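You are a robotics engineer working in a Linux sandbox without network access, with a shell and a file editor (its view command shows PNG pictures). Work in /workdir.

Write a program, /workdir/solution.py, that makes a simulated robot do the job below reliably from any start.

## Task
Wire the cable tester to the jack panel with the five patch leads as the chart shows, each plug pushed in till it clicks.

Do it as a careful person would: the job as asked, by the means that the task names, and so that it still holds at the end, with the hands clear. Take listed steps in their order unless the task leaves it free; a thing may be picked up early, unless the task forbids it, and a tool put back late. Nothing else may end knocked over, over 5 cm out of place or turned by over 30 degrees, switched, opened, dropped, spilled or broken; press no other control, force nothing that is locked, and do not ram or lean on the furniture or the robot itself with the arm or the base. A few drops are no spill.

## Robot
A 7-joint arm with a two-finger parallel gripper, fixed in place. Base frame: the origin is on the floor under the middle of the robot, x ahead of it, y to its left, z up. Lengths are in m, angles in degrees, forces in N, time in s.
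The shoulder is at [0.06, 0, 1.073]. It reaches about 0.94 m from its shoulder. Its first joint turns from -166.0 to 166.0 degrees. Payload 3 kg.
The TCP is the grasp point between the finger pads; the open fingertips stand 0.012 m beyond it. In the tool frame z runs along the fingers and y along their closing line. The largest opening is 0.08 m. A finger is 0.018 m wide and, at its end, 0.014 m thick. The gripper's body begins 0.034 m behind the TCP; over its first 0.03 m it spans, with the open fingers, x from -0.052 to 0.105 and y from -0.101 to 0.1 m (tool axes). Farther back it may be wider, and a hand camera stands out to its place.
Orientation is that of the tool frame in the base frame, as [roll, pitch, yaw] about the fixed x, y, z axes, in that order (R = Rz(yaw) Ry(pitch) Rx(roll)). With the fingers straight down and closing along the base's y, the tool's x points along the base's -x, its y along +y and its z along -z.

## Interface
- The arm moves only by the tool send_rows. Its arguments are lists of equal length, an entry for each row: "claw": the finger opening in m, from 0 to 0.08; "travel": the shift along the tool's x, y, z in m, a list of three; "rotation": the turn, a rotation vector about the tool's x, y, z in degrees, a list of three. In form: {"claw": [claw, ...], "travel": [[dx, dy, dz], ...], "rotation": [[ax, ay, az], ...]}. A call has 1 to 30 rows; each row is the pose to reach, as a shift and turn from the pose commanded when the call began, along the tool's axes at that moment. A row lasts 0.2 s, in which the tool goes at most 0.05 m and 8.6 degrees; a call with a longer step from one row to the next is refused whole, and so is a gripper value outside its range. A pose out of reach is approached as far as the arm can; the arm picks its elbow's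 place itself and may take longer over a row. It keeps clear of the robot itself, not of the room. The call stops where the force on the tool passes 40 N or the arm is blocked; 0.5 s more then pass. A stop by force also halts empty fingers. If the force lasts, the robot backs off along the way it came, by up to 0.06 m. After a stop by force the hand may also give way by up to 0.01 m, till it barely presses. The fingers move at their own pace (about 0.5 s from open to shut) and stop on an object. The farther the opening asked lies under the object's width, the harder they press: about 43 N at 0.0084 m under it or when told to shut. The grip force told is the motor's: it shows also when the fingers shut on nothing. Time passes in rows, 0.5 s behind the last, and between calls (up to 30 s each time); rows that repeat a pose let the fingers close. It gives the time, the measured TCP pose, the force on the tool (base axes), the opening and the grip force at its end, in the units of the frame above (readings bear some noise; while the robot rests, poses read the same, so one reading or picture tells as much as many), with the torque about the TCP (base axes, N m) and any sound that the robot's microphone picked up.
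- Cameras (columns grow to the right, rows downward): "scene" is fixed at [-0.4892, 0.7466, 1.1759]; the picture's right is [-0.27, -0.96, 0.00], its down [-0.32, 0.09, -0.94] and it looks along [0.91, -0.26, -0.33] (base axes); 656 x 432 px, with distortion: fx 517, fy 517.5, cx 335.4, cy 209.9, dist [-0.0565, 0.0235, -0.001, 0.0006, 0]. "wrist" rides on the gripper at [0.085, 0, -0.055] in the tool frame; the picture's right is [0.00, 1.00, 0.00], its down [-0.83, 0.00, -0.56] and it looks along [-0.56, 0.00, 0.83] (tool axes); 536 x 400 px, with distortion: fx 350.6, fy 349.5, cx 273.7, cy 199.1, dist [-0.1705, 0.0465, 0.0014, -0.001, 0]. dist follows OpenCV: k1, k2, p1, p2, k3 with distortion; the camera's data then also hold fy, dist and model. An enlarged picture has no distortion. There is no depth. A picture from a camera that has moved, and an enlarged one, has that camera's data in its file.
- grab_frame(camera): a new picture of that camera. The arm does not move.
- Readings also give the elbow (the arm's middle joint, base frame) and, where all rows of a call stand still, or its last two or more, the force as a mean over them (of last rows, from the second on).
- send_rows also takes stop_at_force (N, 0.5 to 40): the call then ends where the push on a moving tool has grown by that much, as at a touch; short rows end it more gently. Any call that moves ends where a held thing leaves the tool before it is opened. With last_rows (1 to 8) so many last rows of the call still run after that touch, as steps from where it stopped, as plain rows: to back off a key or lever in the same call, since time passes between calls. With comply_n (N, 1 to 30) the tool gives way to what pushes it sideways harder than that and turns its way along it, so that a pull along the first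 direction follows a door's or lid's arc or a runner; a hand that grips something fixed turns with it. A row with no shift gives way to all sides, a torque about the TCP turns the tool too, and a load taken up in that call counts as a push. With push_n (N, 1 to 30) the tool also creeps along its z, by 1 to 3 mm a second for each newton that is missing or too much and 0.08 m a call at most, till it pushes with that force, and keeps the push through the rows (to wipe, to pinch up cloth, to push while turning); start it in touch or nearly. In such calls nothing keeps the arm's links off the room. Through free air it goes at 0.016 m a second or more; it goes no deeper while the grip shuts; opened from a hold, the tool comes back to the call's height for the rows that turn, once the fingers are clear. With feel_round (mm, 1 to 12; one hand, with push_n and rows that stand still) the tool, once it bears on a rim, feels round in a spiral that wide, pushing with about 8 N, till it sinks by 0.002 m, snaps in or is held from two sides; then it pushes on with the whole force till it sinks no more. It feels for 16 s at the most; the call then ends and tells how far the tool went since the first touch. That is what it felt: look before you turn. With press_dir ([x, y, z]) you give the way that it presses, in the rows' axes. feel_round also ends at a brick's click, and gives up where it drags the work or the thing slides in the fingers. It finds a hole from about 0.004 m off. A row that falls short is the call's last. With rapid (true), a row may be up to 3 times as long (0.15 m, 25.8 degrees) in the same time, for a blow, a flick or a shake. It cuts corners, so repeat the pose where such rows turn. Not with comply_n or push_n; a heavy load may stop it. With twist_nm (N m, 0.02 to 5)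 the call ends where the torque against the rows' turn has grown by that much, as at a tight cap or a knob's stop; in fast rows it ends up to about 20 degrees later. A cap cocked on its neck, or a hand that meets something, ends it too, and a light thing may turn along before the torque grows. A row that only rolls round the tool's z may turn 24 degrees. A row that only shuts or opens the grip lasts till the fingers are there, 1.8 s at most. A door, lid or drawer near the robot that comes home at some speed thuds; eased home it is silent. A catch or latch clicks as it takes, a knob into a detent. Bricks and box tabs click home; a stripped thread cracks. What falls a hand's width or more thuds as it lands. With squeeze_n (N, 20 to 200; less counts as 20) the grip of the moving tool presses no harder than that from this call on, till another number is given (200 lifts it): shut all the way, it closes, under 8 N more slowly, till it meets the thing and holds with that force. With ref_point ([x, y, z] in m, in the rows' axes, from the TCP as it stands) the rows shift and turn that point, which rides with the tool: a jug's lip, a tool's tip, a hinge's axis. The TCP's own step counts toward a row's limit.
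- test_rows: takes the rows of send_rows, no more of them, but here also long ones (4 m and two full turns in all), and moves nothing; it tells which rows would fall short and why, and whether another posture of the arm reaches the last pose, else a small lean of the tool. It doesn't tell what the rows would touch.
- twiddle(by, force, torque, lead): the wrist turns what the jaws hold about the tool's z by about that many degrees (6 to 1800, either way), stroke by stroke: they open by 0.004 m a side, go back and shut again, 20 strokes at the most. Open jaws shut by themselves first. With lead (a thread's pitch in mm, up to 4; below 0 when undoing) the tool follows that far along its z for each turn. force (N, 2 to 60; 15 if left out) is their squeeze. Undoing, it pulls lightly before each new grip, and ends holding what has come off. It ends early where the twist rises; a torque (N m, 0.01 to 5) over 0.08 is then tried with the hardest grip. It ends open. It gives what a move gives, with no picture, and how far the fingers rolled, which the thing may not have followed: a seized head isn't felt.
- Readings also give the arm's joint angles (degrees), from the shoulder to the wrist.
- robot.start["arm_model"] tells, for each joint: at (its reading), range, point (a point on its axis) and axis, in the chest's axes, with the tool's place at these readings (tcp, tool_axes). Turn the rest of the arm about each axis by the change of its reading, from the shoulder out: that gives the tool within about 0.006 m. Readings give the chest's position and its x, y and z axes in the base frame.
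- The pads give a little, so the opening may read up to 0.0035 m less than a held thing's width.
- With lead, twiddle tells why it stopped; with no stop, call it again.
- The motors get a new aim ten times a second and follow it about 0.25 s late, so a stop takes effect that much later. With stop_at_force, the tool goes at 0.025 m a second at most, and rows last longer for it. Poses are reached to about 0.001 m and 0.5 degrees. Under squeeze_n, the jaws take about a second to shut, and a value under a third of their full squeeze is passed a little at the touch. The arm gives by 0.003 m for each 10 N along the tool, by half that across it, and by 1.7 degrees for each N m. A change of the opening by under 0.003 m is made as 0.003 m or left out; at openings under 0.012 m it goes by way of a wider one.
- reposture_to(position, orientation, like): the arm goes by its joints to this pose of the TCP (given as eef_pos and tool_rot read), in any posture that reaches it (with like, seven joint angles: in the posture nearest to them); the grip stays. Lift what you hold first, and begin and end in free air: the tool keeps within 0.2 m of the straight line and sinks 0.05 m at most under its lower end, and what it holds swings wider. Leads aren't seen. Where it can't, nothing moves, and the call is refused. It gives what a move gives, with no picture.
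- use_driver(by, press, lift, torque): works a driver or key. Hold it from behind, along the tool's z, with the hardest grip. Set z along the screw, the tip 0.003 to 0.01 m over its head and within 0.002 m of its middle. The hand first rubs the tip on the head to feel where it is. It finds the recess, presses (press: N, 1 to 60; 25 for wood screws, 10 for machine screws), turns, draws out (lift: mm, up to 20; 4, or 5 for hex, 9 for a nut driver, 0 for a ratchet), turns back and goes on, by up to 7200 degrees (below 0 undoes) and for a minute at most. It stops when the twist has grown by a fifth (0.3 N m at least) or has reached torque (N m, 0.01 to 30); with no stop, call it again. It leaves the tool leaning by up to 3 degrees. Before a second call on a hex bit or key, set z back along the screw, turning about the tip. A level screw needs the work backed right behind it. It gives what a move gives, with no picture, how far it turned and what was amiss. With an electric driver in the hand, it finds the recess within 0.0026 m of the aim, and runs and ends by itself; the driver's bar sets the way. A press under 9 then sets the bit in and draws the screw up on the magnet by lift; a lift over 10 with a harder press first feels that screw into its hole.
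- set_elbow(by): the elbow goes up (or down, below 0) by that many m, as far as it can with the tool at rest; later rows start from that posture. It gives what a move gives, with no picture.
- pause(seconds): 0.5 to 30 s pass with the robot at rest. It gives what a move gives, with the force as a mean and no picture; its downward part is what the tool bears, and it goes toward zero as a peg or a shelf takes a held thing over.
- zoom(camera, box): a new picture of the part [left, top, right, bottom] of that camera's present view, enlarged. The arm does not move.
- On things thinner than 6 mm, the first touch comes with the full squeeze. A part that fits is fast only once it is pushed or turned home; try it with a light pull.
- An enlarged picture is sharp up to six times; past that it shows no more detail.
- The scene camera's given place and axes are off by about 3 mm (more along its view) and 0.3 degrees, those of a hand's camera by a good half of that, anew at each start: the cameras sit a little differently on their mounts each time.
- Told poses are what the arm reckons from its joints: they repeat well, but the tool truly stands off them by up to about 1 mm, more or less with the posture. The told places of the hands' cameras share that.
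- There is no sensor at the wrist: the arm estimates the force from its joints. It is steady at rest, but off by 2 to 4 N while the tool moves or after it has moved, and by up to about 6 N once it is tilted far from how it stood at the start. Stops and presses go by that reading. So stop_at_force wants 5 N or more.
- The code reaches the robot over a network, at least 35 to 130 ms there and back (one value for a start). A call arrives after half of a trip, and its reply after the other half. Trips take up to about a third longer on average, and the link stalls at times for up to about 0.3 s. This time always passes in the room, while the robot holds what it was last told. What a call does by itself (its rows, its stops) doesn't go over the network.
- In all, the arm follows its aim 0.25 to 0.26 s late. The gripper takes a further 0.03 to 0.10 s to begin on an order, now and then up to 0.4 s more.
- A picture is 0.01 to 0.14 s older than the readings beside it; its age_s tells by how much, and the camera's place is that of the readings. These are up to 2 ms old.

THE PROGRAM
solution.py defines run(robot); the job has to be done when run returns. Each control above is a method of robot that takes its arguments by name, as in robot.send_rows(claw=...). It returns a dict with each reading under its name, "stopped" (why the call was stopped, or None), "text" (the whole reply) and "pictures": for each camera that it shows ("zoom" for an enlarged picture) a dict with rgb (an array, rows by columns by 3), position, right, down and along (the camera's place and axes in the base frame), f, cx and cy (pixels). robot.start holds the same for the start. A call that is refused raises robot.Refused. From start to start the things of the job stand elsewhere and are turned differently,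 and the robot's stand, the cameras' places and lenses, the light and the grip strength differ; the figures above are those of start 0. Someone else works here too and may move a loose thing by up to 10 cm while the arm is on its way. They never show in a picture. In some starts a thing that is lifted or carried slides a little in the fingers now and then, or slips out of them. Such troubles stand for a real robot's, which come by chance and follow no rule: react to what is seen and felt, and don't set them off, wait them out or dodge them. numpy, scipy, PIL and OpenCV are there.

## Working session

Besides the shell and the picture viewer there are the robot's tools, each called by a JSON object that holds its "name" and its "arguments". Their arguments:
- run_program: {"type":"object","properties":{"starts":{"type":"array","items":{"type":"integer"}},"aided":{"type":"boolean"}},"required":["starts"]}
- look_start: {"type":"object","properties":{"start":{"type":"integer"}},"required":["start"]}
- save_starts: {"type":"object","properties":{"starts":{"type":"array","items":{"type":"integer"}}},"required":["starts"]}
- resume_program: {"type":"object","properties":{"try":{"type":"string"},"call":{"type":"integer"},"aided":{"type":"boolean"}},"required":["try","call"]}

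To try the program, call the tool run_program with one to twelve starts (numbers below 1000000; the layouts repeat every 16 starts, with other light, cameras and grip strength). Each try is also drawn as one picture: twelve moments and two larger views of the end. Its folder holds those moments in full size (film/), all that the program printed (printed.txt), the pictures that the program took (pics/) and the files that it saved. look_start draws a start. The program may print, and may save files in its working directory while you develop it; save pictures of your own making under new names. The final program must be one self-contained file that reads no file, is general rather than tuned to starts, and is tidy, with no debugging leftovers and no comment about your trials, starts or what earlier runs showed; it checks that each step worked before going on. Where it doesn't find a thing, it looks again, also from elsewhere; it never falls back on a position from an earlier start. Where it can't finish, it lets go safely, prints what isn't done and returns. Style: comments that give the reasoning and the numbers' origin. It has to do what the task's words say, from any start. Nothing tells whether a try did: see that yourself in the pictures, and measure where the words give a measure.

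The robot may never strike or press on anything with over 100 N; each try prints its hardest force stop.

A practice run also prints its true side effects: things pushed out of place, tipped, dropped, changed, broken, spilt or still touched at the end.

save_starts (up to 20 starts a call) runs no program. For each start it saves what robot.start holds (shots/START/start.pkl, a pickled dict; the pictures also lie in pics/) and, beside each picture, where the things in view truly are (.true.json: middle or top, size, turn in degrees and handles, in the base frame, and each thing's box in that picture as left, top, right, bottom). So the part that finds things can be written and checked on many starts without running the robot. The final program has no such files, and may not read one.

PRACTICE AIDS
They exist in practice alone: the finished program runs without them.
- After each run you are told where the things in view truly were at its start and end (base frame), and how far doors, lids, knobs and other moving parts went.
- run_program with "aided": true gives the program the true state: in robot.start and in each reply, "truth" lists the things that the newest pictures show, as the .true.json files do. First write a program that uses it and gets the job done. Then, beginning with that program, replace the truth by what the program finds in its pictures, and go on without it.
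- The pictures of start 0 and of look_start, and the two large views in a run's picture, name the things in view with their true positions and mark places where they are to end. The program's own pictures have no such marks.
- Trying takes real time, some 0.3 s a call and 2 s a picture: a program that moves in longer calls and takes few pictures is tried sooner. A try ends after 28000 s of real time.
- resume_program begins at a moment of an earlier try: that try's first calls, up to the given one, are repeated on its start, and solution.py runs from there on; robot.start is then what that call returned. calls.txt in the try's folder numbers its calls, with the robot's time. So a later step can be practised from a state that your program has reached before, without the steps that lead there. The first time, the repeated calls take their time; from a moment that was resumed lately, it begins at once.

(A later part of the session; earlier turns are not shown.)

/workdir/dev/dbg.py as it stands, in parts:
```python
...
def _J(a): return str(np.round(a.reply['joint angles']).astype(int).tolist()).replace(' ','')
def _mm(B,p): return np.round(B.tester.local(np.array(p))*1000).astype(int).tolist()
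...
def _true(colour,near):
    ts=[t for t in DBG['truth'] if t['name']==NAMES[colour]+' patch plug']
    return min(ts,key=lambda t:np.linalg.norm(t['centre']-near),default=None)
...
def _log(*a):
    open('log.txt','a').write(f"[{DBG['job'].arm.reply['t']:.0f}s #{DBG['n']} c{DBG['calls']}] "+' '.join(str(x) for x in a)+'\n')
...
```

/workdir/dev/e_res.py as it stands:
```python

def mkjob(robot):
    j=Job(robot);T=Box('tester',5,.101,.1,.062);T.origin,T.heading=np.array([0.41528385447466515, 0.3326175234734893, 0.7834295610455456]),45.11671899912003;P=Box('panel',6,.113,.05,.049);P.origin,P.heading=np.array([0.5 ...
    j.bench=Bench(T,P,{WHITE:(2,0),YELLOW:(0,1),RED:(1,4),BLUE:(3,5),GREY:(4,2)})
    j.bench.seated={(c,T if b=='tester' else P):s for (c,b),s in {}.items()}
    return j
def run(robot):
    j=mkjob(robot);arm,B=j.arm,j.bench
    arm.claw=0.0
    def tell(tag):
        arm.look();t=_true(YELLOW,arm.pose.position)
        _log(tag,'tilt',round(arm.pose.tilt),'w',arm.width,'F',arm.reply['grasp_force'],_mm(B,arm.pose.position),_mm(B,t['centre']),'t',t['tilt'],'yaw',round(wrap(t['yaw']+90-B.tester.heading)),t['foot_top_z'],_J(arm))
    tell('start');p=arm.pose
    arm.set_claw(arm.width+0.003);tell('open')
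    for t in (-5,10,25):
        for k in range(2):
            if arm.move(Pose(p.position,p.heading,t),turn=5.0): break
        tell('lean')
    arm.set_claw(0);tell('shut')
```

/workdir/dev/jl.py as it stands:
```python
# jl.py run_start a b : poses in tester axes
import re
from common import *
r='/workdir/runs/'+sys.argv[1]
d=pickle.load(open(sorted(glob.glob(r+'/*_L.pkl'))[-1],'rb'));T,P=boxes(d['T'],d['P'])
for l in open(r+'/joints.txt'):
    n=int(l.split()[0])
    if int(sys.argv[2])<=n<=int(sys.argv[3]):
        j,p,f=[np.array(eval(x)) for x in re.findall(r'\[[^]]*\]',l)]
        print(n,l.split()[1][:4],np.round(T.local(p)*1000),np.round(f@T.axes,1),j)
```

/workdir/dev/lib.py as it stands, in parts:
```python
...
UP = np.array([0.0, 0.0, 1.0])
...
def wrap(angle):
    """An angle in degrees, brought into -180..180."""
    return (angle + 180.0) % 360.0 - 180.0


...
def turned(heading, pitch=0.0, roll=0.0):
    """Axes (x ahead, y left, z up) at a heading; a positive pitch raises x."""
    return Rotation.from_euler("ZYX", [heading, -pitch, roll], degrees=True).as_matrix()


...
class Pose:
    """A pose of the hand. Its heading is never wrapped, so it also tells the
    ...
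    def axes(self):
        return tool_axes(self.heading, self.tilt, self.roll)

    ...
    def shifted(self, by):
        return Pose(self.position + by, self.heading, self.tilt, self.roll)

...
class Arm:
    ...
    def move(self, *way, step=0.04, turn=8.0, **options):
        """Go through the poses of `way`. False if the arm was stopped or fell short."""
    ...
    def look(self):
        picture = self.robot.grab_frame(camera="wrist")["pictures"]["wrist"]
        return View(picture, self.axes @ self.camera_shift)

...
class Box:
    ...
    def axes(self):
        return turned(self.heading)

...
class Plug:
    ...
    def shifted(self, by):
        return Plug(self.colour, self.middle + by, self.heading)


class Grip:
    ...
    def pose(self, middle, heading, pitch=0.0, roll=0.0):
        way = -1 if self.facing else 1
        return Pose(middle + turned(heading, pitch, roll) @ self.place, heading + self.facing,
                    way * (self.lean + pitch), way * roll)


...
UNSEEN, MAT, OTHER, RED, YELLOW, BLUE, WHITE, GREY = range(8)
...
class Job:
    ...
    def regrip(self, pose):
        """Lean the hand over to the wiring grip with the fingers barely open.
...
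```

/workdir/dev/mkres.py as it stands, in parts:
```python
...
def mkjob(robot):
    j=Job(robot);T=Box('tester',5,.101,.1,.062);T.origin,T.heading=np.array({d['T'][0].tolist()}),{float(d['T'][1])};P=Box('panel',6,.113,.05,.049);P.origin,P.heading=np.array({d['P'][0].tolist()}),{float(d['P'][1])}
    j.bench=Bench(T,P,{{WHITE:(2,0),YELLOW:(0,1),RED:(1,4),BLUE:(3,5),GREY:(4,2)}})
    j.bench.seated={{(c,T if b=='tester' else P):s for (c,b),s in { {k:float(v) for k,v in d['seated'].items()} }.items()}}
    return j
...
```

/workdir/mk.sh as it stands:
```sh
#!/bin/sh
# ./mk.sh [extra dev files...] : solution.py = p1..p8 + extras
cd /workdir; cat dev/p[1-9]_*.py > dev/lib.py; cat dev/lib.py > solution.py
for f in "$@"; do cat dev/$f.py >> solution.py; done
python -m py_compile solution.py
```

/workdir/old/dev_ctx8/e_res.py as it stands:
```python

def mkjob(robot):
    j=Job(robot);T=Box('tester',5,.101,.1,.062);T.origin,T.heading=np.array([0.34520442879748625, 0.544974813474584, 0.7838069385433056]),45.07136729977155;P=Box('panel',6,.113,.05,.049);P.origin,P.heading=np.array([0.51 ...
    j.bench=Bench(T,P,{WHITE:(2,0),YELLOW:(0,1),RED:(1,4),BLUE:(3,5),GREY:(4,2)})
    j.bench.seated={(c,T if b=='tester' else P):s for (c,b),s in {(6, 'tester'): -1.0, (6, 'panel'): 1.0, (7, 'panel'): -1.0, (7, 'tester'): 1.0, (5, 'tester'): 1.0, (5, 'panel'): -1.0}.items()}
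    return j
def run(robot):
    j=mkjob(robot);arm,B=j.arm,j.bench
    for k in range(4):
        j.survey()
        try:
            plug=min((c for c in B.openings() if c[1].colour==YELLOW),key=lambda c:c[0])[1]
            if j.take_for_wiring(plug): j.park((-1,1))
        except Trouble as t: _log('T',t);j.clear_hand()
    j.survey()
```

```bash
cd /workdir && cat dev/p2_arm.py dev/p4_plan.py
```

```text
# ----------------------------------------------------------------- the arm

SHOULDER = np.array([0.06, 0.0, 1.073])
CAMERA_PLACE = np.array([0.085, 0.0, -0.055])  # tool axes, from the robot's data
CAMERA_SLANT = 34.3                            # degrees between its view and the fingers
OPEN = 0.08
# From the arm's model: the wrist's centre lies 0.207 m behind the TCP and gets
# 0.79 m from the shoulder. The twist is the last joint's range, less a margin.
WRIST_BACK, WRIST_REACH = 0.207, 0.79
TWIST_RANGE = (-112.0, 205.0)


class Trouble(Exception):
    """A step did not work out; the message says which."""


class Caught(Trouble):
    """The force limit has stopped the arm; going on would only tug or push again."""


class Pose:
    """A pose of the hand. Its heading is never wrapped, so it also tells the
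    way round that the wrist has to turn."""

    def __init__(self, position, heading, tilt=0.0, roll=0.0):
        self.position = np.array(position, float)
        self.heading, self.tilt, self.roll = float(heading), float(tilt), float(roll)

    @property
    def axes(self):
        return tool_axes(self.heading, self.tilt, self.roll)

    @property
    def twist(self):
        """The heading against the arm's own; the last joint follows this."""
        return self.heading - heading_of(self.position - SHOULDER)

    @property
    def reach_left(self):
        """How much farther the arm could stretch; none where the wrist cannot turn so."""
        if not TWIST_RANGE[0] < self.twist < TWIST_RANGE[1]:
            return -np.inf
        return WRIST_REACH - np.linalg.norm(self.position - WRIST_BACK * self.axes[:, 2] - SHOULDER)

    def unwound(self):
        """The same pose with the heading that lies best in the wrist's range."""
        off = self.twist - np.mean(TWIST_RANGE)
        return Pose(self.position, self.heading + wrap(off) - off, self.tilt, self.roll)

    def pulled_in(self, nearest, farthest):
        """The pose moved, if need be, to between these distances from the robot's axis."""
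        out = (self.position - SHOULDER) * (1, 1, 0)
        return self.shifted(unit(out) * np.clip(np.linalg.norm(out), nearest, farthest) - out)

    def shifted(self, by):
        return Pose(self.position + by, self.heading, self.tilt, self.roll)

    def at_height(self, z):
        return self.shifted((z - self.position[2]) * UP)

    def near(self, other, distance, angle):
        off = Rotation.from_matrix(self.axes.T @ other.axes).magnitude()
        return np.linalg.norm(other.position - self.position) < distance and np.degrees(off) < angle

    def toward(self, other, share):
        mix = lambda a, b: a + share * (b - a)
        return Pose(mix(self.position, other.position), mix(self.heading, other.heading),
                    mix(self.tilt, other.tilt), mix(self.roll, other.roll))


def steps_between(a, b, step, turn):
    """Poses from a (left out) to b, at most `step` m and `turn` degrees apart."""
    angle = abs(b.heading - a.heading) + abs(b.tilt - a.tilt) + abs(b.roll - a.roll)
    n = int(np.ceil(max(np.linalg.norm(b.position - a.position) / step, angle / turn, 1e-6)))
    return [a.toward(b, (k + 1) / n) for k in range(n)]


def round_the_base(a, b):
    """Way points from a to b on an arc round the robot, which a chord might graze."""
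    polar = lambda p: np.array([np.hypot(*(p - SHOULDER)[:2]), heading_of(p - SHOULDER)])
    first, last = polar(a.position), polar(b.position)
    n = int(abs(last[1] - first[1]) // 15) + 1
    way = [a.toward(b, (k + 1) / n) for k in range(n)]
    for pose, (radius, bearing) in zip(way, along(first, last, n + 1)[1:]):
        pose.position[:2] = (SHOULDER + radius * level(bearing))[:2]
    return way


def camera_pose(target, heading, distance, tilt=0.0):
    """The pose from which the hand's camera looks straight at `target`."""
    axes = tool_axes(heading, tilt)
    slant = np.radians(CAMERA_SLANT)
    seen = CAMERA_PLACE + distance * np.array([-np.sin(slant), 0.0, np.cos(slant)])
    return Pose(target - axes @ seen, heading, tilt).unwound()


def bearing_of(point):
    return heading_of(point - SHOULDER)


def heard(reply):
    return re.findall(r"\w+", " ".join(re.findall(r"heard: (.*)", reply.get("text", ""))))


class Arm:
    """The robot's controls, in terms of poses in the base frame."""

    def __init__(self, robot):
        self.robot = robot
        self.pose = None
        self.camera_shift = np.zeros(3)  # tool axes
        self.tugged = False  # something may have pulled at a plug in its jack
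        self.take(robot.start)
        self.claw = min(self.width, OPEN)

    def take(self, reply):
        """Keep the readings of a reply."""
        self.reply = reply
        self.axes = Rotation.from_euler("xyz", reply["tool_rot"], degrees=True).as_matrix()
        self.tugged |= "pop" in heard(reply)
        self.width = float(reply["width"])
        position = np.array(reply["eef_pos"], float)
        heading, roll, dip = Rotation.from_matrix(
            self.axes @ np.diag([-1.0, 1.0, -1.0])).as_euler("ZXY", degrees=True)
        # The last joint says how many turns the heading holds.
        rough = heading_of(position - SHOULDER) - reply["joint angles"][6]
        self.pose = Pose(position, rough + wrap(heading - rough), -dip, roll)

    def check_force(self):
        if "passed its limit" in (self.reply["stopped"] or ""):
            self.tugged = True
            raise Caught("the hand has caught on something")

    def rows(self, poses):
        travel = [(self.axes.T @ (p.position - self.pose.position)).tolist() for p in poses]
        rotation = [Rotation.from_matrix(self.axes.T @ p.axes).as_rotvec(degrees=True).tolist()
                    for p in poses]
        return {"claw": [self.claw] * len(poses), "travel": travel, "rotation": rotation}

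    def move(self, *way, step=0.04, turn=8.0, **options):
        """Go through the poses of `way`. False if the arm was stopped or fell short."""
        poses = []
        for a, b in zip((self.pose,) + way, way):
            poses += steps_between(a, b, step, turn)
        while poses:
            # A rotation vector ends at half a turn, so a call stays well under that.
            n = sum(1 for _ in itertools.takewhile(
                lambda p: abs(p.heading - self.pose.heading) < 150, poses[:28]))
            part, poses = poses[:n], poses[n:]
            part = steps_between(self.pose, part[0], 0.048, 8.4) + part[1:]
            self.take(self.robot.send_rows(**self.rows(part), **options))
            self.check_force()
            if self.reply["stopped"] or not self.pose.near(part[-1], 0.006, 3.0):
                return False
        return True

    def can_reach(self, *way):
        poses = []
        for a, b in zip((self.pose,) + way, way):
            poses += steps_between(a, b, 1.0, 80.0)
        return "every row is in reach" in self.robot.test_rows(**self.rows(poses))["text"]

    def rise(self, z):
        """Go up to at least this height. A hand that leans toward the robot may
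        run the arm into a joint's limit; it then straightens up on the way."""
        above = self.pose.at_height(max(self.pose.position[2], z))
        if not (self.pose.near(above, 0.003, 1.0) or self.move(above)):
            self.move(Pose(above.position, above.heading))

    def travel(self, pose):
        """Go round the robot to a pose high over the bench."""
        if not self.move(*round_the_base(self.pose, pose)):
            self.reposture(pose)

    def unwind(self):
        """Where the wrist or the shoulder is almost straight, the arm winds up its
        third and fifth joints; left so, it would soon run into a joint's limit."""
        joints = self.reply["joint angles"]
        if max(abs(joints[2]), abs(joints[4])) > 25:
            self.reposture(self.pose)

    def get_ready(self, *way):
        """Find a posture from which the arm can follow the way. A hand that leans
        far toward the robot gets down only with the elbow swung out."""
        self.unwind()
        for swing in (1, -1):
            if self.can_reach(*way):
                return True
            self.reposture(self.pose, swing)
        return self.can_reach(*way)

    def reposture(self, pose, swing=0):
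        """Go to a pose by the joints: the arm in one plane with the elbow up, or the
        elbow swung to one side (1 or -1) and the wrist wound round."""
        plane = np.array([bearing_of(pose.position), 0, 0, 130, 0, 50, -pose.twist])
        try:
            self.take(self.robot.reposture_to(
                position=pose.position.tolist(),
                orientation=Rotation.from_matrix(pose.axes).as_euler("xyz", degrees=True).tolist(),
                like=(plane + swing * np.array([-40, 0, 40, 0, -120, 0, 100])).tolist()))
        except self.robot.Refused:
            return  # the next step starts from where the hand stands, and checks its own end
        self.check_force()

    def push(self, direction, force, spiral):
        """Creep ahead and feel for a hole; True if something clicked."""
        self.take(self.robot.send_rows(**self.rows([self.pose] * 3), push_n=force, feel_round=spiral,
                                       press_dir=(self.axes.T @ direction).tolist()))
        return "snap" in heard(self.reply)

    def settle(self, pose, within=0.0005):
        """Take out the millimetre by which a move misses its pose."""
        for _ in range(2):
            if not self.pose.near(pose, within, 0.4):
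                self.move(pose)

    def set_claw(self, claw):
        self.claw = min(claw, OPEN)
        self.take(self.robot.send_rows(**self.rows([self.pose] * 3)))

    def look(self):
        picture = self.robot.grab_frame(camera="wrist")["pictures"]["wrist"]
        return View(picture, self.axes @ self.camera_shift)

    def calibrate(self):
        """Find how the camera sits on its mount, from the fingers in its picture.

        Each black pad meets its grey finger in two straight edges that show
        against any background (their places were measured in pictures).
        """
        edges = []
        for side in (-1, 1):
            back, top = side * (self.width / 2 + 0.00944), side * (self.width / 2 + 0.008)
            edges += [((0.0087, back, -0.0026), (0.0087, back, 0.0094), (0, side, 0)),
                      ((0.0047, top, -0.0046), (-0.0063, top, -0.0046), (0, side, 0))]
        outline, view = Outline(edges, 0.0005), self.look()
        offsets = grid(*[span(0.006, 0.00075)] * 3)
        scores = edge_scores(view, outline, self.pose.position + offsets @ self.axes.T,
                             self.axes, 2.0)
        offset, met = fit_outline(view, outline,
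                                  lambda q: (self.pose.position + self.axes @ q, self.axes),
                                  offsets[scores.argmax()], [0.003] * 3, (4, 2, 2))
        if met.mean() < 0.85:
            return False
        self.camera_shift -= offset
        return True


# ------------------------------------------------------ plugs and the hand

# A plug's own axes start amid its body; x runs toward the nose. Sizes were
# measured in close pictures.
BODY = np.array([0.013, 0.007, 0.0065])  # half length, half width, half height
NOSE_END, BOOT_END = 0.0265, -0.0245
# The TCP on a plug: the pads leave 6.5 mm of the body's front free, and end 2 mm over the bench.
GRIP_AT = np.array([-0.007, 0.0, 0.0105])
# Held by its 14 mm sides a plug reads 13.2 to 14 mm, by its 13 mm faces a
# millimetre less, and by two edges up to 19 mm.
HELD_FLAT, HELD_AT_ALL, HELD_CORD = (0.0131, 0.015), (0.011, 0.0195), (0.001, 0.007)


class Plug:
    def __init__(self, colour, middle, heading, score=1.0):
        self.colour, self.middle = colour, np.array(middle, float)
        self.heading, self.score = float(heading), score
        self.shine = 0.0  # its brightness against the mat

    @property
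    def axes(self):
        return turned(self.heading)

    def shifted(self, by):
        return Plug(self.colour, self.middle + by, self.heading)


class Grip:
    """A way to hold a plug by its sides. The hand leans toward the cord, with
    its camera over the cord (facing 0) or over the nose (facing 180)."""

    def __init__(self, facing, lean, higher=0.0):
        self.facing, self.lean, self.place = facing, lean, GRIP_AT + higher * UP

    def pose(self, middle, heading, pitch=0.0, roll=0.0):
        way = -1 if self.facing else 1
        return Pose(middle + turned(heading, pitch, roll) @ self.place, heading + self.facing,
                    way * (self.lean + pitch), way * roll)


def block(low, high, step=0.012):
    """Points that fill a block."""
    return grid(*[np.linspace(a, b, int(np.ceil((b - a) / step)) + 1) for a, b in zip(low, high)])


# The hand above its fingers, in tool axes: body, the block at its back, camera
# with stalk, and the wrist's flange.
HAND = np.vstack([block((-0.022, -0.103, -0.05), (0.022, 0.103, -0.034)),
                  block((-0.031, -0.103, -0.11), (0.031, 0.103, -0.055), 0.02),
                  block((-0.052, -0.018, -0.082), (-0.028, 0.018, -0.0445)),
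                  block((0.03, -0.012, -0.1), (0.073, 0.012, -0.075)),
                  grid([0.073], span(0.024, 0.012), [-0.0625]),
                  grid([0.095], span(0.024, 0.012), [-0.0485]),
                  grid([0.108], span(0.024, 0.012), [-0.0685]),
                  block((-0.06, -0.06, -0.22), (0.06, 0.06, -0.115), 0.03)])


def finger_points(claw):
    one = np.vstack([block((-0.009, claw / 2, -0.005), (0.009, claw / 2 + 0.0145, 0.0125), 0.006),
                     block((-0.011, claw / 2, -0.034), (0.011, claw / 2 + 0.026, -0.016))])
    return np.vstack([one, one * (1, -1, 1)])


def gap_to(points, origin, axes, low, high):
    """The least distance from the points to a block with its own axes."""
    local = (points - origin) @ axes
    return np.linalg.norm(np.maximum(np.maximum(low - local, local - high), 0), axis=1).min()


def room_for(pose, claw, blocks):
    """How near the hand would come to the blocks; the bench counts for all but the fingers."""
    hand = pose.position + HAND @ pose.axes.T
    fingers = pose.position + finger_points(claw) @ pose.axes.T
    return min([hand[:, 2].min() - BENCH_Z]
               + [gap_to(np.vstack([hand, fingers]), *b) for b in blocks])
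```

```bash
cd /workdir && cat dev/b_cage.py dev/e31.py dev/mkres.py dev/dbg.py; ls runs | tail -30; ls runs/034_start28 | head -20
```

```text
def run(robot):
    j=mkjob(robot);arm,B=j.arm,j.bench
    arm.claw=0.0
    def tell(tag):
        arm.look();t=_true(YELLOW,arm.pose.position)
        _log(tag,'tilt',round(arm.pose.tilt),'w',arm.width,'F',arm.reply['grasp_force'],_mm(B,arm.pose.position),_mm(B,t['centre']),'t',t['tilt'],'yaw',round(wrap(t['yaw']+90-B.tester.heading)),t['foot_top_z'],_J(arm))
    tell('start');p=arm.pose
    arm.set_claw(arm.width+0.003);tell('open')
    for t in (-5,10,25):
        for k in range(2):
            if arm.move(Pose(p.position,p.heading,t),turn=5.0): break
        tell('lean')
    arm.set_claw(0);tell('shut')

ROUNDS=3
_m=Job.missing
Job.missing=lambda s:[m for m in _m(s) if m[0]==YELLOW]
# mkres.py run/start n body-file : dev/e_res.py = mkjob from picture n + body
import sys,pickle,glob
run=sys.argv[1].replace('/','_start');d=pickle.load(open(glob.glob(f'/workdir/runs/{run}/{int(sys.argv[2]):03d}_L.pkl')[0],'rb'))
s=f'''
def mkjob(robot):
    j=Job(robot);T=Box('tester',5,.101,.1,.062);T.origin,T.heading=np.array({d['T'][0].tolist()}),{float(d['T'][1])};P=Box('panel',6,.113,.05,.049);P.origin,P.heading=np.array({d['P'][0].tolist()}),{float(d['P'][1])}
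    j.bench=Bench(T,P,{{WHITE:(2,0),YELLOW:(0,1),RED:(1,4),BLUE:(3,5),GREY:(4,2)}})
    j.bench.seated={{(c,T if b=='tester' else P):s for (c,b),s in { {k:float(v) for k,v in d['seated'].items()} }.items()}}
    return j
'''
open('/workdir/dev/e_res.py','w').write(s+open(sys.argv[3]).read())


# ================= practice add-on (not part of the final program)
import pickle, time
T0=time.process_time()
DBG=dict(n=0,truth=[],t0=time.time())
def _J(a): return str(np.round(a.reply['joint angles']).astype(int).tolist()).replace(' ','')
def _mm(B,p): return np.round(B.tester.local(np.array(p))*1000).astype(int).tolist()
def _keep(tag,job,v):
    DBG['n']+=1;arm=job.arm;B=job.bench
    pickle.dump(dict(rgb=v.rgb,position=v.origin,right=v.axes[0],down=v.axes[1],along=v.axes[2],f=v.focal[0],fy=v.focal[1],cx=v.centre[0],cy=v.centre[1],dist=v.dist,tcp=arm.pose.position,axes=arm.axes,width=arm.width,truth=DBG['truth'],
        T=B and (B.tester.origin,B.tester.heading),P=B and (B.panel.origin,B.panel.heading),seated=B and {(c,b.name):s for (c,b),s in B.seated.items()}),open(f"{DBG['n']:03d}_{tag}.pkl",'wb'))
def _look(self):
    r=self.robot.grab_frame(camera='wrist');DBG['truth']=r.get('truth',[])
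    v=View(r['pictures']['wrist'],self.axes@self.camera_shift);_keep('L',DBG['job'],v);return v
Arm.look=_look
def _true(colour,near):
    ts=[t for t in DBG['truth'] if t['name']==NAMES[colour]+' patch plug']
    return min(ts,key=lambda t:np.linalg.norm(t['centre']-near),default=None)
def _wrap(cls,name,before=None,after=None):
    f=getattr(cls,name)
    def g(self,*a,**k):
        if before: before(self,*a)
        r=f(self,*a,**k)
        if after: after(self,r,*a)
        return r
    setattr(cls,name,g)
def _log(*a):
    open('log.txt','a').write(f"[{DBG['job'].arm.reply['t']:.0f}s #{DBG['n']} c{DBG['calls']}] "+' '.join(str(x) for x in a)+'\n')
DBG['calls']=0
class _Spy:
    def __init__(s,r): s.r=r
    def __getattr__(s,n):
        v=getattr(s.r,n)
        if n in ('start','Refused'): return v
        def g(**k):
            DBG['calls']+=1
            try: r=v(**k)
            except s.r.Refused as e: _log('REFUSED',n,e);raise
            if 'joint angles' in r: open('joints.txt','a').write(f"{DBG['calls']} {n} {np.round(r['joint angles']).astype(int).tolist()} {r['eef_pos']} {r['wrist_force']}\n")
            if n=='pause' and 'truth' in s.r.start: DBG['calls']+=1;s.r.grab_frame(camera='scene')
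            if n=='reposture_to': DBG['rep']=DBG.get('rep',0)+1
            if r.get('stopped') and n!='test_rows':
                key=__import__('re').sub(r'[0-9.]+','#',r['stopped'])
                DBG.setdefault('why',collections.Counter())[key[:90]]+=1
                if not ('stop_at_force' in k or 'push_n' in k) or 'passed' in key or 'block' in key or DBG['why'][key[:90]]==1: _log('STOPPED',n,[x for x in k if x not in ('claw','travel','rotation')],r['stopped'][:130],r['wrist_force'],r['eef_pos'])
            if 'heard' in r['text'] and 'snap' not in r['text']: _log('HEARD',[l for l in r['text'].split('\n') if 'heard' in l])
            return r
        return g
_init=Job.__init__
def _i(self,robot): DBG['job']=self;_init(self,_Spy(robot))
Job.__init__=_i
def _sv(j,r):
    B=j.bench;_log('survey',len(B.sights),'seated',''.join(NAMES[c][0]+b.name[0].upper()+' ' for c,b in B.seated),'|',' '.join(f"{NAMES[p.colour][0]}{_mm(B,p.middle)[:2]}h{wrap(p.heading-B.tester.heading):.0f}" for p in sorted(B.plugs,key=lambda p:p.colour)).replace(', ',','))
_wrap(Job,'survey',after=_sv)
def _lc(j,r,plug,h):
    if r is None: return _log(' close',NAMES[plug.colour],'NONE')
    t=_true(plug.colour,plug.middle)
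    _log(' close',NAMES[plug.colour],'sc',round(r.score,2),'moved',np.round((r.middle-plug.middle)@plug.axes*1000,1)[:2],*(['err',np.round((r.middle-t['centre'])@r.axes*1000+(1,0,0),1),round(wrap(r.heading-t['yaw']-90)),'size',t['size'],'tilt',t['tilt'],t['foot_top_z']] if t else []))
_wrap(Job,'look_closely',after=_lc)
_wrap(Job,'take',before=lambda j,p:_log(' take',NAMES[p.plug.colour],p.grip.facing,p.grip.lean,'skew',p.skew,'cord'*p.on_cord,'twist',round(p.pose.twist),*(['roll',p.pose.roll] if p.pose.roll else [])),after=lambda j,r,p:_log('  w',j.arm.width,'F',j.arm.reply['grasp_force'],'dz',round((j.arm.pose.position[2]-p.pose.position[2])*1000,1),_J(j.arm)))
_wrap(Job,'lay',before=lambda j,l:_log(' lay',l.box.name if l.box else 'K',l.side,l.chord,*([] if l.box else [np.round(l.end*1000),l.heading])))
_wrap(Job,'set_down',before=lambda j,p:_log(' set down',_mm(j.bench,p.position)))
_wrap(Job,'regrip',before=lambda j,p:_log(' regrip',_mm(j.bench,p.position),_mm(j.bench,j.arm.pose.position),_J(j.arm)),after=lambda j,r,p:_log('  w',j.arm.width,_J(j.arm)))
_wrap(Job,'unhook',before=lambda j:_log(' UNHOOK'))
_wrap(Job,'unplug',before=lambda j,c,b:_log(' UNPLUG',NAMES[c],b.name))
def _pre(arm,d,f,s):
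    if DBG["job"].held is None: DBG["p0"]=arm.pose.position;return
    j=DBG['job']
    if 'truth' in j.robot.start:
        arm.look();want=arm.pose.position-(turned(heading_of(d),arm.pose.tilt-25)@GRIP_AT)
        t=_true(j.held.plug.colour,want)
        if t: _log('  in hand',np.round((t['centre']-want)@turned(heading_of(d))*1000-(1,0,0),1),'tilt',t['tilt'],'yaw',round(wrap(t['yaw']+90-heading_of(d))),'w',arm.width)
    DBG['p0']=arm.pose.position
def _post(arm,r,d,f,s):
    _log('  push',f,s,r,np.round((arm.pose.position-DBG['p0'])@turned(heading_of(d))*1000,1),_J(arm),'' if r else str(arm.reply['stopped'])[18:70])
_wrap(Arm,'push',_pre,_post)
def _mv(arm,r,*way):
    if not r and not arm.reply['stopped']: _log('  short',np.round((way[-1].position-arm.pose.position)*1000),round(way[-1].heading-arm.pose.heading),_J(arm))
_wrap(Arm,'move',after=_mv)
_print=print
def print(*a): _log('PRINT',*a);_print(*a)
_run=run
def run(robot):
    try: _run(robot)
    finally: _log('end; real',round(time.time()-DBG['t0']),'cpu',round(time.process_time()-T0),'repostures',DBG.get('rep'),dict(DBG.get('why',{})))
025_start48
025_start49
025_start52
025_start57
025_start59
025_start60
025_start61
025_start63
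026_start48
027_start44
027_start48
027_start60
028_start64
028_start65
028_start68
028_start73
028_start75
028_start76
028_start77
028_start79
029_start79
030_start79
031_start79
032_start28
032_start44
032_start60
033_start16
033_start28
034_start28
035_start28
001_L.pkl
002_L.pkl
003_L.pkl
004_L.pkl
005_L.pkl
006_L.pkl
007_L.pkl
008_L.pkl
009_L.pkl
010_L.pkl
011_L.pkl
012_L.pkl
013_L.pkl
014_L.pkl
015_L.pkl
016_L.pkl
017_L.pkl
018_L.pkl
019_L.pkl
020_L.pkl
```

{"name": "look_start", "arguments": {"start": 12}}

```text
t: 0.0
eef_pos: [0.4645, 0.0531, 1.1301]
tool_rot: [180.0, 0.0, -180.0]
wrist_force: [0.0, 0.0, 0.0]
wrist_torque: [0.0, 0.0, 0.0]
width: 0.08
grasp_force: 0.1
joint angles: [5.9, -26.8, 1.4, 137.0, 0.7, 69.8, 6.9]
elbow: [-0.0089, -0.005, 1.392]
chest position: [-0.0001, -0.0001, 1.073]
chest axes: [[1.0, 0.0, 0.0], [0.0, 1.0, 0.0], [0.0, 0.0, 1.0]]
pictures: runs/036_start12/pics/000_scene.png, runs/036_start12/pics/000_wrist.png
```

View /workdir/runs/036_start12/pics/000_scene.png

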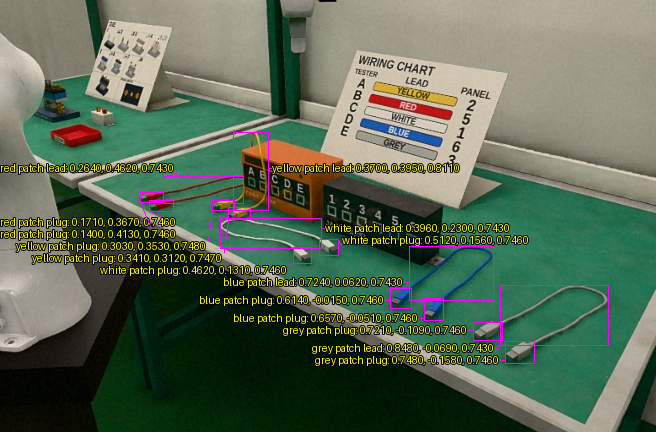

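```bash
cd /workdir && cat runs/034_start28/log.txt | cut -c1-220; python dev/brief.py 022/12 yellow | cut -c1-260 | head -60
```

```text
[28s #9 c23] survey 3 seated  | r[-148,197]h167 r[-138,252]h167 y[-64,93]h-178 y[-68,38]h178 b[-108,-386]h-174 b[-102,-441]h-174 w[-57,-190]h-109 w[-110,-173]h-109 g[-97,-527]h165 g[-111,-582]h165
[46s #10 c27]  close yellow sc 0.92 moved [0. 0.] err [ 0.   1.3 -1.5] 4 size [0.014, 0.013, 0.051] tilt 95 [0.739, 0.756]
[46s #10 c27]  take yellow 0 -35 skew 0  twist 172
[66s #10 c37]   w 0.0137 F 38.9 dz 0.5 [26,27,24,142,-157,24,-27]
[70s #10 c40]  regrip [-137, 93, -26] [-137, 93, -24] [30,22,18,148,-143,11,-38]
[71s #10 c42] STOPPED send_rows [] stopped in row 6: the held thing left the tool; the commanded pose is now the measured one [-1.6, 0.3, 0.8] [0.2523, 0.3005, 0.7585]
[75s #10 c43] PRINT Trying again, as the fingers did not get a new hold on the yellow plug.
[92s #13 c53] survey 3 seated  | r[-148,196]h167 r[-137,251]h167 y[-68,40]h-163 y[-154,97]h180 b[-107,-385]h-174 b[-102,-442]h-172 w[-110,-173]h-109 w[-58,-191]h-109 g[-97,-527]h165 g[-112,-581]h165
[106s #14 c56]  close white sc 0.91 moved [-1.3  0.7] err [-2.7 -0.6  0.5] 0 size [0.014, 0.013, 0.051] tilt 90 [0.74, 0.753]
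[106s #14 c56]  take white 0 25 skew 30  twist -53
[116s #14 c63]   w 0.0137 F 39.0 dz 0.4 [-104,-38,134,155,-10,-12,83]
[116s #14 c63]  lay tester 1.0 0.34
[125s #14 c66] REFUSED reposture_to it found no way there; nothing moved
[136s #15 c71]   in hand [ 4.3 -0.5  0.5] tilt 93 yaw 0 w 0.0137
[136s #15 c72] STOPPED send_rows ['push_n', 'feel_round', 'press_dir'] stopped in row 3: it sank and bears again, or is held from two sides; the commanded pose is now the measured one [-0.5, 0.2, 0.2] [0.3991, 0.3168, 0.
[140s #15 c72]   push 30 4 True [20.6  0.7  1.7] [-122,-25,157,150,-40,-19,34] 
[145s #15 c75]   short [-246.   75.  112.] 32 [-74,-23,102,134,-122,-32,119]
[158s #18 c82] survey 3 seated wT  | r[-149,197]h167 r[-137,251]h167 y[-69,40]h-163 y[-155,97]h180 b[-107,-386]h-174 b[-102,-442]h-172 w[-135,282]h52 g[-96,-528]h165 g[-111,-582]h165
[175s #19 c86]  close white sc 0.83 moved [ 0.7 -0.1] err [-0.6 -0.1 -1.5] 0 size [0.014, 0.013, 0.051] tilt 81 [0.738, 0.759]
[175s #19 c86]  take white 0 25 skew 15  twist 29
[186s #19 c95]   w 0.0137 F 38.8 dz -0.2 [117,28,-28,141,119,23,-134]
[195s #20 c100]   in hand [ 1.8 -0.   2.9] tilt 81 yaw 1 w 0.0137
[202s #20 c101]   push 30 4 False [17.1  0.5  1.5] [79,34,-47,137,109,26,-107] it sank and bears again, or is held from two sides; 
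[205s #21 c106]   in hand [1.  0.5 2.6] tilt 84 yaw 0 w 0.0137
[213s #21 c107]   push 30 7 False [18.7 -0.4 -0.1] [78,34,-46,137,107,26,-106] it sank and bears again, or is held from two sides; 
[217s #22 c112]   in hand [ 0.7 -0.2  3.5] tilt 96 yaw 0 w 0.0137
[222s #22 c113]   push 30 6 True [24.5  0.2  1.9] [77,34,-45,137,117,28,-115] 
[225s #22 c115] PRINT Not done: the yellow lead is not in the tester.
[225s #22 c115] PRINT Not done: the yellow lead is not in the panel.
[225s #22 c115] end; real 245 cpu 32 repostures 12 {'stopped in row #: the held thing left the tool; the commanded pose is now the measured one': 1, 'stopped in row #: it sank and bears again, or is held from two sides; 
c22  y[-68,37]h178 y[-65,94]h176 > #10 t95 top16 180,-25,0,tw-12 w13.6 sd short  short 
c46  y[-68,39]h-167 y[-136,143]h167 > #14 t94 top22 0,25,0,tw154 !fingers missed .
c219  y[-68,49]h-165 y[-135,146]h165 > #44 t90 top19 0,25,0,tw147 w12.1 LP1/0.28 ! is on its side in fingers. sd
c259  y[-80,-201]h-34 > #52 t87 top15 0,25,0,tw-4 w13.6 LP-1 0.25 ih[,1.1,-0.4,1.1],t87,y-180 pT22.9
c289  yP y[-154,-322]h-28 > #57 t90 top19 0,25,0,tw21 !fingers missed .
c309  yP y[-153,-320]h-23 > #61 t90 top19 0,25,0,tw23 !fingers missed .
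c328  yP y[-154,-320]h-23 > #65 t90 top19 0,25,0,tw26 !fingers missed .
c348  yP y[-153,-319]h-19 > #69 t90 top19 0,25,0,tw22 !fingers missed .
c366  yP y[-153,-320]h-23 > UNPLUG HEARD  LT-1 0.28 ih[,0.4,0.3,-0.1],t90,y-180 pT22.5 short 
c392  yT y[-139,-147]h-41 > #77 t70 top30 0,25,0,tw-16 !fingers missed . short 
c413  yT y[-139,-147]h-43 > #81 t69 top31 0,25,0,tw-16 !fingers missed . short 
c433  yT y[-140,-148]h-41 > #85 t69 top31 0,25,0,tw-16 !fingers missed . short 
c453  yT y[-139,-147]h-41 > #89 t69 top32 0,25,0,tw-16 short  !fingers did not get down be short 
c473  yT y[-140,-147]h-41 > UNPLUG HEARD  LT1 0.28 ih[-0.6,0.3,1.8],t90,y-180 pT23.6
c500  yT y[-153,341]h111 > #97 t90 top17 0,25,0,tw68 w12.4 ! is on its side in fingers. sd
c525  yT y[-157,-183]h-124 > UNPLUG HEARD  LP1 0.28 ih[-0.1,-0.2,1.6],t90,y-180 pT24.8
c550  yP y[-137,-59]h21 > #105 t83 top19 0,25,60,cord,tw92 !fingers did not get down be
c571  yP y[-137,-57]h23 > #109 t83 top19 180,-25,-30,tw182 w12.1 sd
c595  yP y[-139,-1]h30 > #113 t83 top19 0,25,0,tw33 w12.1 ! is on its side in fingers. sd short 
c619  yP y[-85,78]h23 > #117 t85 top19 0,25,0,tw14 w12.4 ! is on its side in fingers. sd short 
c644  yP y[-81,42]h6 > UNPLUG HEARD  LT1 0.28 ih[0.9,0.3,2.1],t90,y-180 pT21.6
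c671  yT y[-121,267]h13 > UNPLUG HEARD  LP-1 0.25 ih[-0.9,-0.2,1.2],t90,y-180 pT24.4
c698  yP y[-185,-380]h-88 > #129 t53 top38 0,25,0,tw-36 w14.6 ih[-2.6,-0.3,10.1],t58,y-180 pF20.9 ih[-2.8,0.,10.,],t58,y-180 pF21.4 short  short  !arm fell short of tester. sd short  short  short 
c736  yP y[-75,72]h-6 > #135 t100 top21 0,25,0,tw-12 w12.1 ! is on its side in fingers. sd short  short  short  short 
c762  yP y[-87,17]h-13 > #139 t100 top21 0,25,0,tw-17 w12.1 ! is on its side in fingers. sd
c786  yP y[-80,77]h-4 > #143 t100 top21 0,25,0,tw-11 short  !fingers did not get down be short 
c806  yP y[-80,77]h-4 > UNPLUG HEARD  LT-1 0.28 ih[,0.8,-0.5,1.2],t90,y179 pT22.3 short 
c832  yT y[-143,-153]h-23 > UNPLUG HEARD  LP-1 0.25 ih[-0.8,0.5,1.7],t89,y-180 pT24.1
c858  yP y[-157,-374]h-26 > #155 t90 top19 0,25,0,tw24 w12.4 ! is on its side in fingers. sd short  short 
c884  yP y[-68,76]h38 > #159 t90 top15 0,25,-15,tw16 w13.9 ih[-1.2,-0.2,0.9],t88,y179 pT25. short 
```

```bash
cd /workdir && for r in 027/44 027/60 028/76 032/28 032/44 032/60 025/60; do echo "== $r"; python dev/brief.py $r yellow | cut -c1-200 | head -14; done
```

```text
== 027/44
c23  y[-67,38]h178 y[-63,93]h-178 > #10 t95 top16 180,-25,0,tw-12 w14.0 sd short 
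== 027/60
c22  y[-69,37]h178 y[-66,92]h-178 > #10 t95 top16 180,-25,0,tw-12 w13.6 sd short 
== 028/76
c203  y[-61,106]h170 y[-69,57]h-158 > #44 t80 top21 180,-25,0,tw-21 w12.4 sd short  short 
c227  y[-131,125]h168 y[-51,76]h-151 > #48 t78 top23 0,25,15,tw167 w12.6 LK1 0.14 [-120. -420.] 150 sd ! lay on its side.
c258  y[-44,-553]h-119 y[-106,-427]h149 > #52 t60 top39 0,25,-15,tw186 w13.0 LP1/0.28 ih[-9.9,0.2,8.9],t66,y-89 pF32. ih[-13.,-0.2,10.5],t53,y-90 pF32.5 ih[-14.7,0.2,8.5],t59,y-90 pF31.2 ih[-12.4,0.7,
c392  y[-5,323]h-100 y[-101,399]h-155 > ! is not where it was.
c406  y[-5,321]h-102 y[-100,399]h-157 > ! is not where it was.
c420  y[-5,323]h-100 y[-102,399]h-155 > ! is not where it was.
c434  y[-5,322]h-100 y[-102,399]h-157 > ! is not where it was.
c448  y[-5,322]h-100 y[-101,399]h-155 > ! is not where it was.
c462  y[-4,322]h-100 y[-101,399]h-157 > ! is not where it was.
c477  y[-5,322]h-100 y[-102,399]h-157 > ! is not where it was.
c492  y[-5,323]h-100 y[-102,399]h-155 > ! is not where it was.
c506  y[-5,322]h-100 y[-101,399]h-157 > ! is not where it was.
c520  y[-5,321]h-100 y[-100,400]h-157 > ! is not where it was.
c534  y[-5,322]h-100 y[-102,399]h-155 > ! is not where it was.
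== 032/28
c23  y[-64,92]h-178 y[-69,38]h178 > #10 t95 top16 180,-25,0,tw-12 w13.7 sd short 
c167  y[-77,57]h-137 y[-129,120]h169 > #34 t80 top21 0,25,30,tw180 w12.2 LK-1 0.14 [  0. 270.] 150 sd ! lay on its side.
== 032/44
c23  y[-64,95]h176 y[-67,37]h178 > #10 t95 top16 180,-25,0,tw-12 w14.0 sd short  short  short  short 
c106  y[-77,55]h-139 y[-140,107]h176 > #24 t79 top23 0,25,0,tw157 w12.7 LK-1 0.14 [  0. 270.] 150 sd ! lay on its side.
== 032/60
c22  y[-69,37]h178 y[-65,92]h-178 > #10 t95 top16 180,-25,0,tw-12 w13.6 sd short 
c175  y[-75,55]h-139 y[-130,121]h169 > #36 t80 top22 0,25,30,tw180 w12.2 LK-1 0.14 [  0. 270.] 150 sd ! lay on its side.
== 025/60
c22  y[-69,37]h178 y[-64,93]h176 > #10 t95 top16 180,-25,0,tw-12 w13.6 sd short 
c45  y[-69,40]h-169 y[-133,139]h169 > #14 t93 top21 0,25,0,tw148 w18.4 0,25,0,tw148,roll,20.0 !fingers did not get down be
c94  y[-126,147]h141 y[-117,80]h178 > #22 t83 top19 0,25,0,tw122 w12.2 0,25,0,tw122,roll,-20.0 w12.2 LT1/0.28 ! is not straight in fingers sd
```

```bash
cd /workdir && for r in 021/0 022/0 027/48 028/64 033/16 022/11 025/59 028/75; do echo "== $r"; python dev/brief.py $r yellow | cut -c1-200 | head -9; done
```

```text
== 021/0
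c203  y[-161,43]h180 y[-95,112]h152 > #41 t90 top18 0,25,0,tw154 w12.4 LP-1/0.22 ih[-1.7,-0.6,0.9],t89,y155 pF13.9 ih[-2.6,-0.9,0.2],t85,y91 pF12.8 ! did not click into panel. sd
c245  y[-149,-318]h-15 y[-175,-266]h-24 > #47 t91 top19 0,25,0,tw0 w13.5 LP1/0.31 ih[-2.3,-0.7,0.4],t90,y180 pT26.
c275  yP y[-164,-4]h34 > #52 t90 top18 0,25,-30,tw-19 w13.5 ih[,3.4,-0.7,2.3],t92,y180 pT21.6
== 022/0
c21  y[-127,84]h169 y[-136,27]h173 > #10 t90 top13 180,-25,15,tw-18 w13.8 sd
c44  y[-126,81]h-161 y[-139,144]h172 > #14 t90 top19 0,25,0,tw142 !fingers missed .
c66  y[-126,81]h-161 y[-140,143]h174 > #18 t90 top19 0,25,0,tw142 !fingers missed .
c86  y[-126,81]h-163 y[-141,141]h174 > #22 t90 top19 0,25,0,tw142 !fingers missed .
c107  y[-127,80]h-161 y[-142,139]h174 > #26 t97 top18 180,-25,0,tw-6 w13.8 sd
c242  y[-148,196]h-173 y[-117,180]h-155 > #50 t85 top19 0,25,-45,tw104 w12.2 sd
c266  y[-154,147]h-171 y[-140,238]h148 > #54 t99 top25 0,25,0,tw162 !fingers missed .
c288  y[-154,148]h-173 y[-140,237]h148 > #58 t99 top25 0,25,0,tw162 !fingers missed .
c310  y[-154,146]h-169 y[-141,238]h148 > #62 t99 top25 0,25,0,tw162 !fingers missed .
== 027/48
c23  y[-126,82]h171 y[-134,27]h173 > #10 t92 top14 180,-25,0,tw-39 w13.6 sd
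== 028/64
c23  y[-127,83]h169 y[-136,27]h173 > #10 t92 top14 0,25,30,tw171 w13.9 LP1/0.28 ih[-2.3,-0.5,1.3],t89,y1 pT26.2
c55  yP y[-75,85]h84 > #15 t90 top18 180,-25,30,tw-93 w13.6 sd
c77  yP y[-98,95]h103 > #19 t90 top19 180,-25,15,tw-93 w17.7 sd
c101  yP y[-141,82]h107 > #23 t90 top18 0,25,0,tw79 w16.8 0,25,0,tw79,roll,-20.0 w13.6 ih[-1.,-0.4,-3.7],t89,y1 pT25.7
== 033/16
c21  y[-128,84]h171 y[-136,28]h173 > #10 t92 top14 0,25,-30,tw114 w13.7 LP1/0.28 ih[-3.5,-0.1,-0.5],t91,y0 pT28.6
c52  yP y[-84,89]h83 > #15 t88 top19 0,-25,30,tw83 w13.7 !hand has caught on somethin sd
== 022/11
c222  y[-121,99]h-101 y[-147,116]h-124 > #46 t90 top13 0,25,45,tw-74 w13.7 sd
c254  y[-73,94]h-26 > #54 t87 top19 0,25,0,tw-40 w12.2 LP1 0.28 ! is on its side in fingers. sd
c282  y[-103,38]h17 y[-121,3]h-2 > #58 t86 top17 0,25,0,tw5 w12.2 LP-1/0.28 ! is on its side in fingers. sd
c310  y[-134,-456]h-30 y[-75,-424]h-13 > #62 t90 top13 0,25,0,tw16 w13.9 LT1/0.28 ih[-1.8,0.6,-0.2],t90,y-180 pT24.4
c340  yT y[-65,329]h90 > #67 t90 top16 0,25,0,tw56 w13.7 ih[-2.8,0.4,0.3],t91,y-180 pT24.7
== 025/59
c390  y[-135,110]h-124 y[-109,93]h-114 > #69 t90 top14 180,25,-60,tw-23 w12.1 sd
c411  y[-145,147]h174 y[-120,17]h-137 > #73 t90 top15 0,25,0,tw150 w12.1 0,25,0,tw150,roll,20.0 w12.1 0,25,0,tw151,roll,-20.0 w12.1 LP1/0.28 ! slipped out of fingers.
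c454  y[-153,166]h167 y[-118,19]h-137 > #77 t90 top16 0,25,0,tw143 w12.4 0,25,0,tw142,roll,20.0 w12.1 0,25,0,tw143,roll,-20.0 w12.1 LT1/0.28 ! is not straight in fingers sd
c508  y[-148,372]h77 y[-132,18]h-11 > #81 t90 top13 0,25,0,tw33 w13.6 LP-1/0.28 ih[,1.5,-0.9,1.5],t98,y-179 pT23.3
c538  yP y[-148,-454]h-38 > #86 t90 top17 0,25,0,tw7 w13.6 ih[-2.2,-1.6,0.8],t90,y-179 pT25.3
== 028/75
c140  y[-89,78]h-150 y[-125,114]h-148 > #32 t90 top13 180,-25,0,tw15 w13.5 sd
c165  y[-98,68]h-150 y[-147,114]h-148 > #36 t90 top13 0,25,0,tw192 w13.5 LP1/0.28 ih[-1.4,0.9,0.,],t90,y1 pT24.6
c197  yP y[-108,72]h69 > UNPLUG HEARD  LT1 0.28 ih[-0.8,0.7,1.7],t89,y0 pT24.7
c219  yT y[-109,336]h67 > #45 t81 top19 0,25,0,tw27 w13.5 ih[-0.2,0.4,2.7],t81,y0 pF18.1 ih[,0.1,-0.,3.3],t84,y0 pF18.8 ih[-0.9,-0.6,2.4],t92,y0 pT23.7
```

```bash
cd /workdir/dev && python jl.py 034_start28 27 70 | cut -c1-170; diff <(sed -n '/def take(self, pinch)/,/def take_flat/p' ../old/dev_ctx8/p8_job.py) <(sed -n '/def take(self, pinch)/,/def take_flat/p' p8_job.py)
```

```text
28 send [-43.  93. 148.] [-0.1  0.4 -1.3] [  79   -6  -25  152   -8   26 -166]
29 send [-57.  93. 145.] [2.1 0.5 0.1] [ 119  -17  -75  153 -111   13  -80]
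30 repo [-56.  93. 145.] [ 0.6  0.8 -0.5] [ -10  -11   64  167  -12  -18 -157]
32 repo [-57.  94. 145.] [ 0.1  1.3 -0.8] [  21   -3   25  147 -128   -2  -52]
34 send [-56.  93.  -5.] [ 2.  -0.6  1.1] [  26   23   24  142 -156   21  -27]
35 send [-57.  93.  -5.] [ 2.  -1.   0.3] [  26   23   25  143 -156   21  -27]
36 send [-57.  93. -26.] [ 0.1 -0.2  1.3] [  26   27   24  142 -157   24  -27]
37 send [-57.  93. -26.] [ 0.3 -0.3  0.9] [  26   27   24  142 -157   24  -27]
38 send [-136.   93.   -6.] [ 1.5 -0.1 -0.6] [  31   18   17  149 -142    8  -39]
39 send [-137.   93.   -7.] [ 0.6 -0.3  0.7] [  30   19   18  148 -143    8  -39]
40 send [-137.   93.  -24.] [-0.2  1.2  1.9] [  30   22   18  148 -143   11  -38]
41 send [-137.   93.  -25.] [0.5 0.9 1.4] [  30   22   18  148 -144   11  -38]
42 send [-138.   93.  -25.] [-0.9  1.3  0.8] [  13   24   32  154  -51   16 -133]
43 send [-138.   93.  -25.] [-0.6  1.6  0.1] [  13   24   32  154  -51   16 -133]
44 send [-138.   93.  -25.] [-0.7  1.6 -0.3] [  13   24   32  154  -51   16 -133]
45 send [-135.   93.  146.] [-0.3  1.  -0.5] [   5  -27   56  158   31   48 -193]
46 send [-155.  232.  260.] [-0.7  0.7  0. ] [ 19 -38  54 143  31  70 -26]
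47 repo [-155.  232.  260.] [-0.6  1.1  0.8] [ 76 -22   2 145   0  62   0]
49 send [-172.  -75.  260.] [1.  0.8 1.1] [ 46 -37 -16 155 -10  66   9]
51 send [-130. -404.  261.] [ 0.2  1.5 -0.4] [ 31   6 -37 115   4  65  -3]
52 repo [-130. -405.  261.] [-0.4  1.4 -0.5] [  0   5  -5 116   0  64  -1]
54 send [-114. -152.  146.] [-0.2 -0.5  0.6] [ 12  -8   7 150  11  43  45]
55 send [-114. -152.   94.] [-0.1 -0.6  1. ] [ 12   0   8 151  11  34  44]
57 send [-114. -152.  147.] [ 0.4  0.8 -0.6] [ 12  -8   7 150  11  44  45]
58 send [-112. -168.  146.] [-1.1  1.5  0.1] [ -9 -13  31 159 -39  22  91]
59 repo [-112. -168.  146.] [-1.2  1.5  0.1] [ -9 -13  31 159 -39  22  91]
61 send [-112. -169.   -5.] [-0.7  1.3  1.3] [-100  -34  130  157  -11   -8   82]
62 send [-112. -168.  -27.] [-0.8 -0.4  1.6] [-104  -38  134  155  -10  -12   83]
63 send [-112. -168.  -26.] [-1.1  0.6  2.5] [-104  -38  134  155  -10  -12   83]
64 send [-113. -169.  466.] [-0.1  0.1 -1. ] [-24 -31  32 118  16  89  37]
65 send [-76. 272. 469.] [-0.1 -0.4  0.4] [ -2 -34  58 105  29  94  63]
67 paus [-76. 272. 469.] [-0.7 -0.4 -0.2] [ -2 -34  58 105  29  94  63]
69 send [-57.   0.  56.] [ 0.1 -1.   0.1] [-112  -14  147  161  -31  -21   25]
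70 send [-43.  -0.  11.] [-0.6 -0.3 -0.1] [-114  -27  150  156  -31  -28   28]
7c7
<         arm.move(arm.pose.at_height(max(arm.pose.position[2], TRAVEL_Z)))
---
>         arm.rise(TRAVEL_Z)
9,10c9
<         arm.unwind()
<         if not (arm.can_reach(over[0], over[-1], pose) and arm.move(*over)):
---
>         if not (arm.get_ready(over[0], over[-1], pose) and arm.move(*over)):
```

```bash
cd /workdir
cp -r dev old/dev_ctx9 2>/dev/null; cat > dev/b_piv.py <<'EOF'
def run(robot):
    j=mkjob(robot);arm,B=j.arm,j.bench
    arm.claw=0.0
    def tell(tag):
        arm.look();t=_true(YELLOW,arm.pose.position);h=arm.pose.heading
        rel=(t['centre']-arm.pose.position)@turned(h)
        _log(tag,'lean',round(arm.pose.tilt),'w',arm.width,'G',arm.reply['grasp_force'],'F',arm.reply['wrist_force'],_mm(B,arm.pose.position),'plug-tcp',np.round(rel*1000,1),'t',t['tilt'],'yaw',round(wrap(t['yaw']+90-h)),t['foot_top_z'],_J(arm))
    tell('start');p=arm.pose.shifted(-0.002*UP)
    PIV=0.008
    c=p.position+PIV*p.axes[:,2]
    def at(t):
        q=Pose(c,p.heading,t);return q.shifted(-PIV*q.axes[:,2])
    arm.move(p,squeeze_n=20);tell('soft')
    for t in (-5,10,25,32):
        for k in range(2):
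            if arm.move(*[at(u) for u in np.arange(arm.pose.tilt+3,t,3)],at(t),turn=5.0,stop_at_force=30): break
        tell('lean')
    arm.move(at(25),squeeze_n=200);tell('shut')
    arm.move(at(25).shifted(0.03*UP));tell('up')
EOF
python dev/mkres.py 034/28 10 dev/b_piv.py && ./mk.sh dbg e_res
```

```text
(no output)
```

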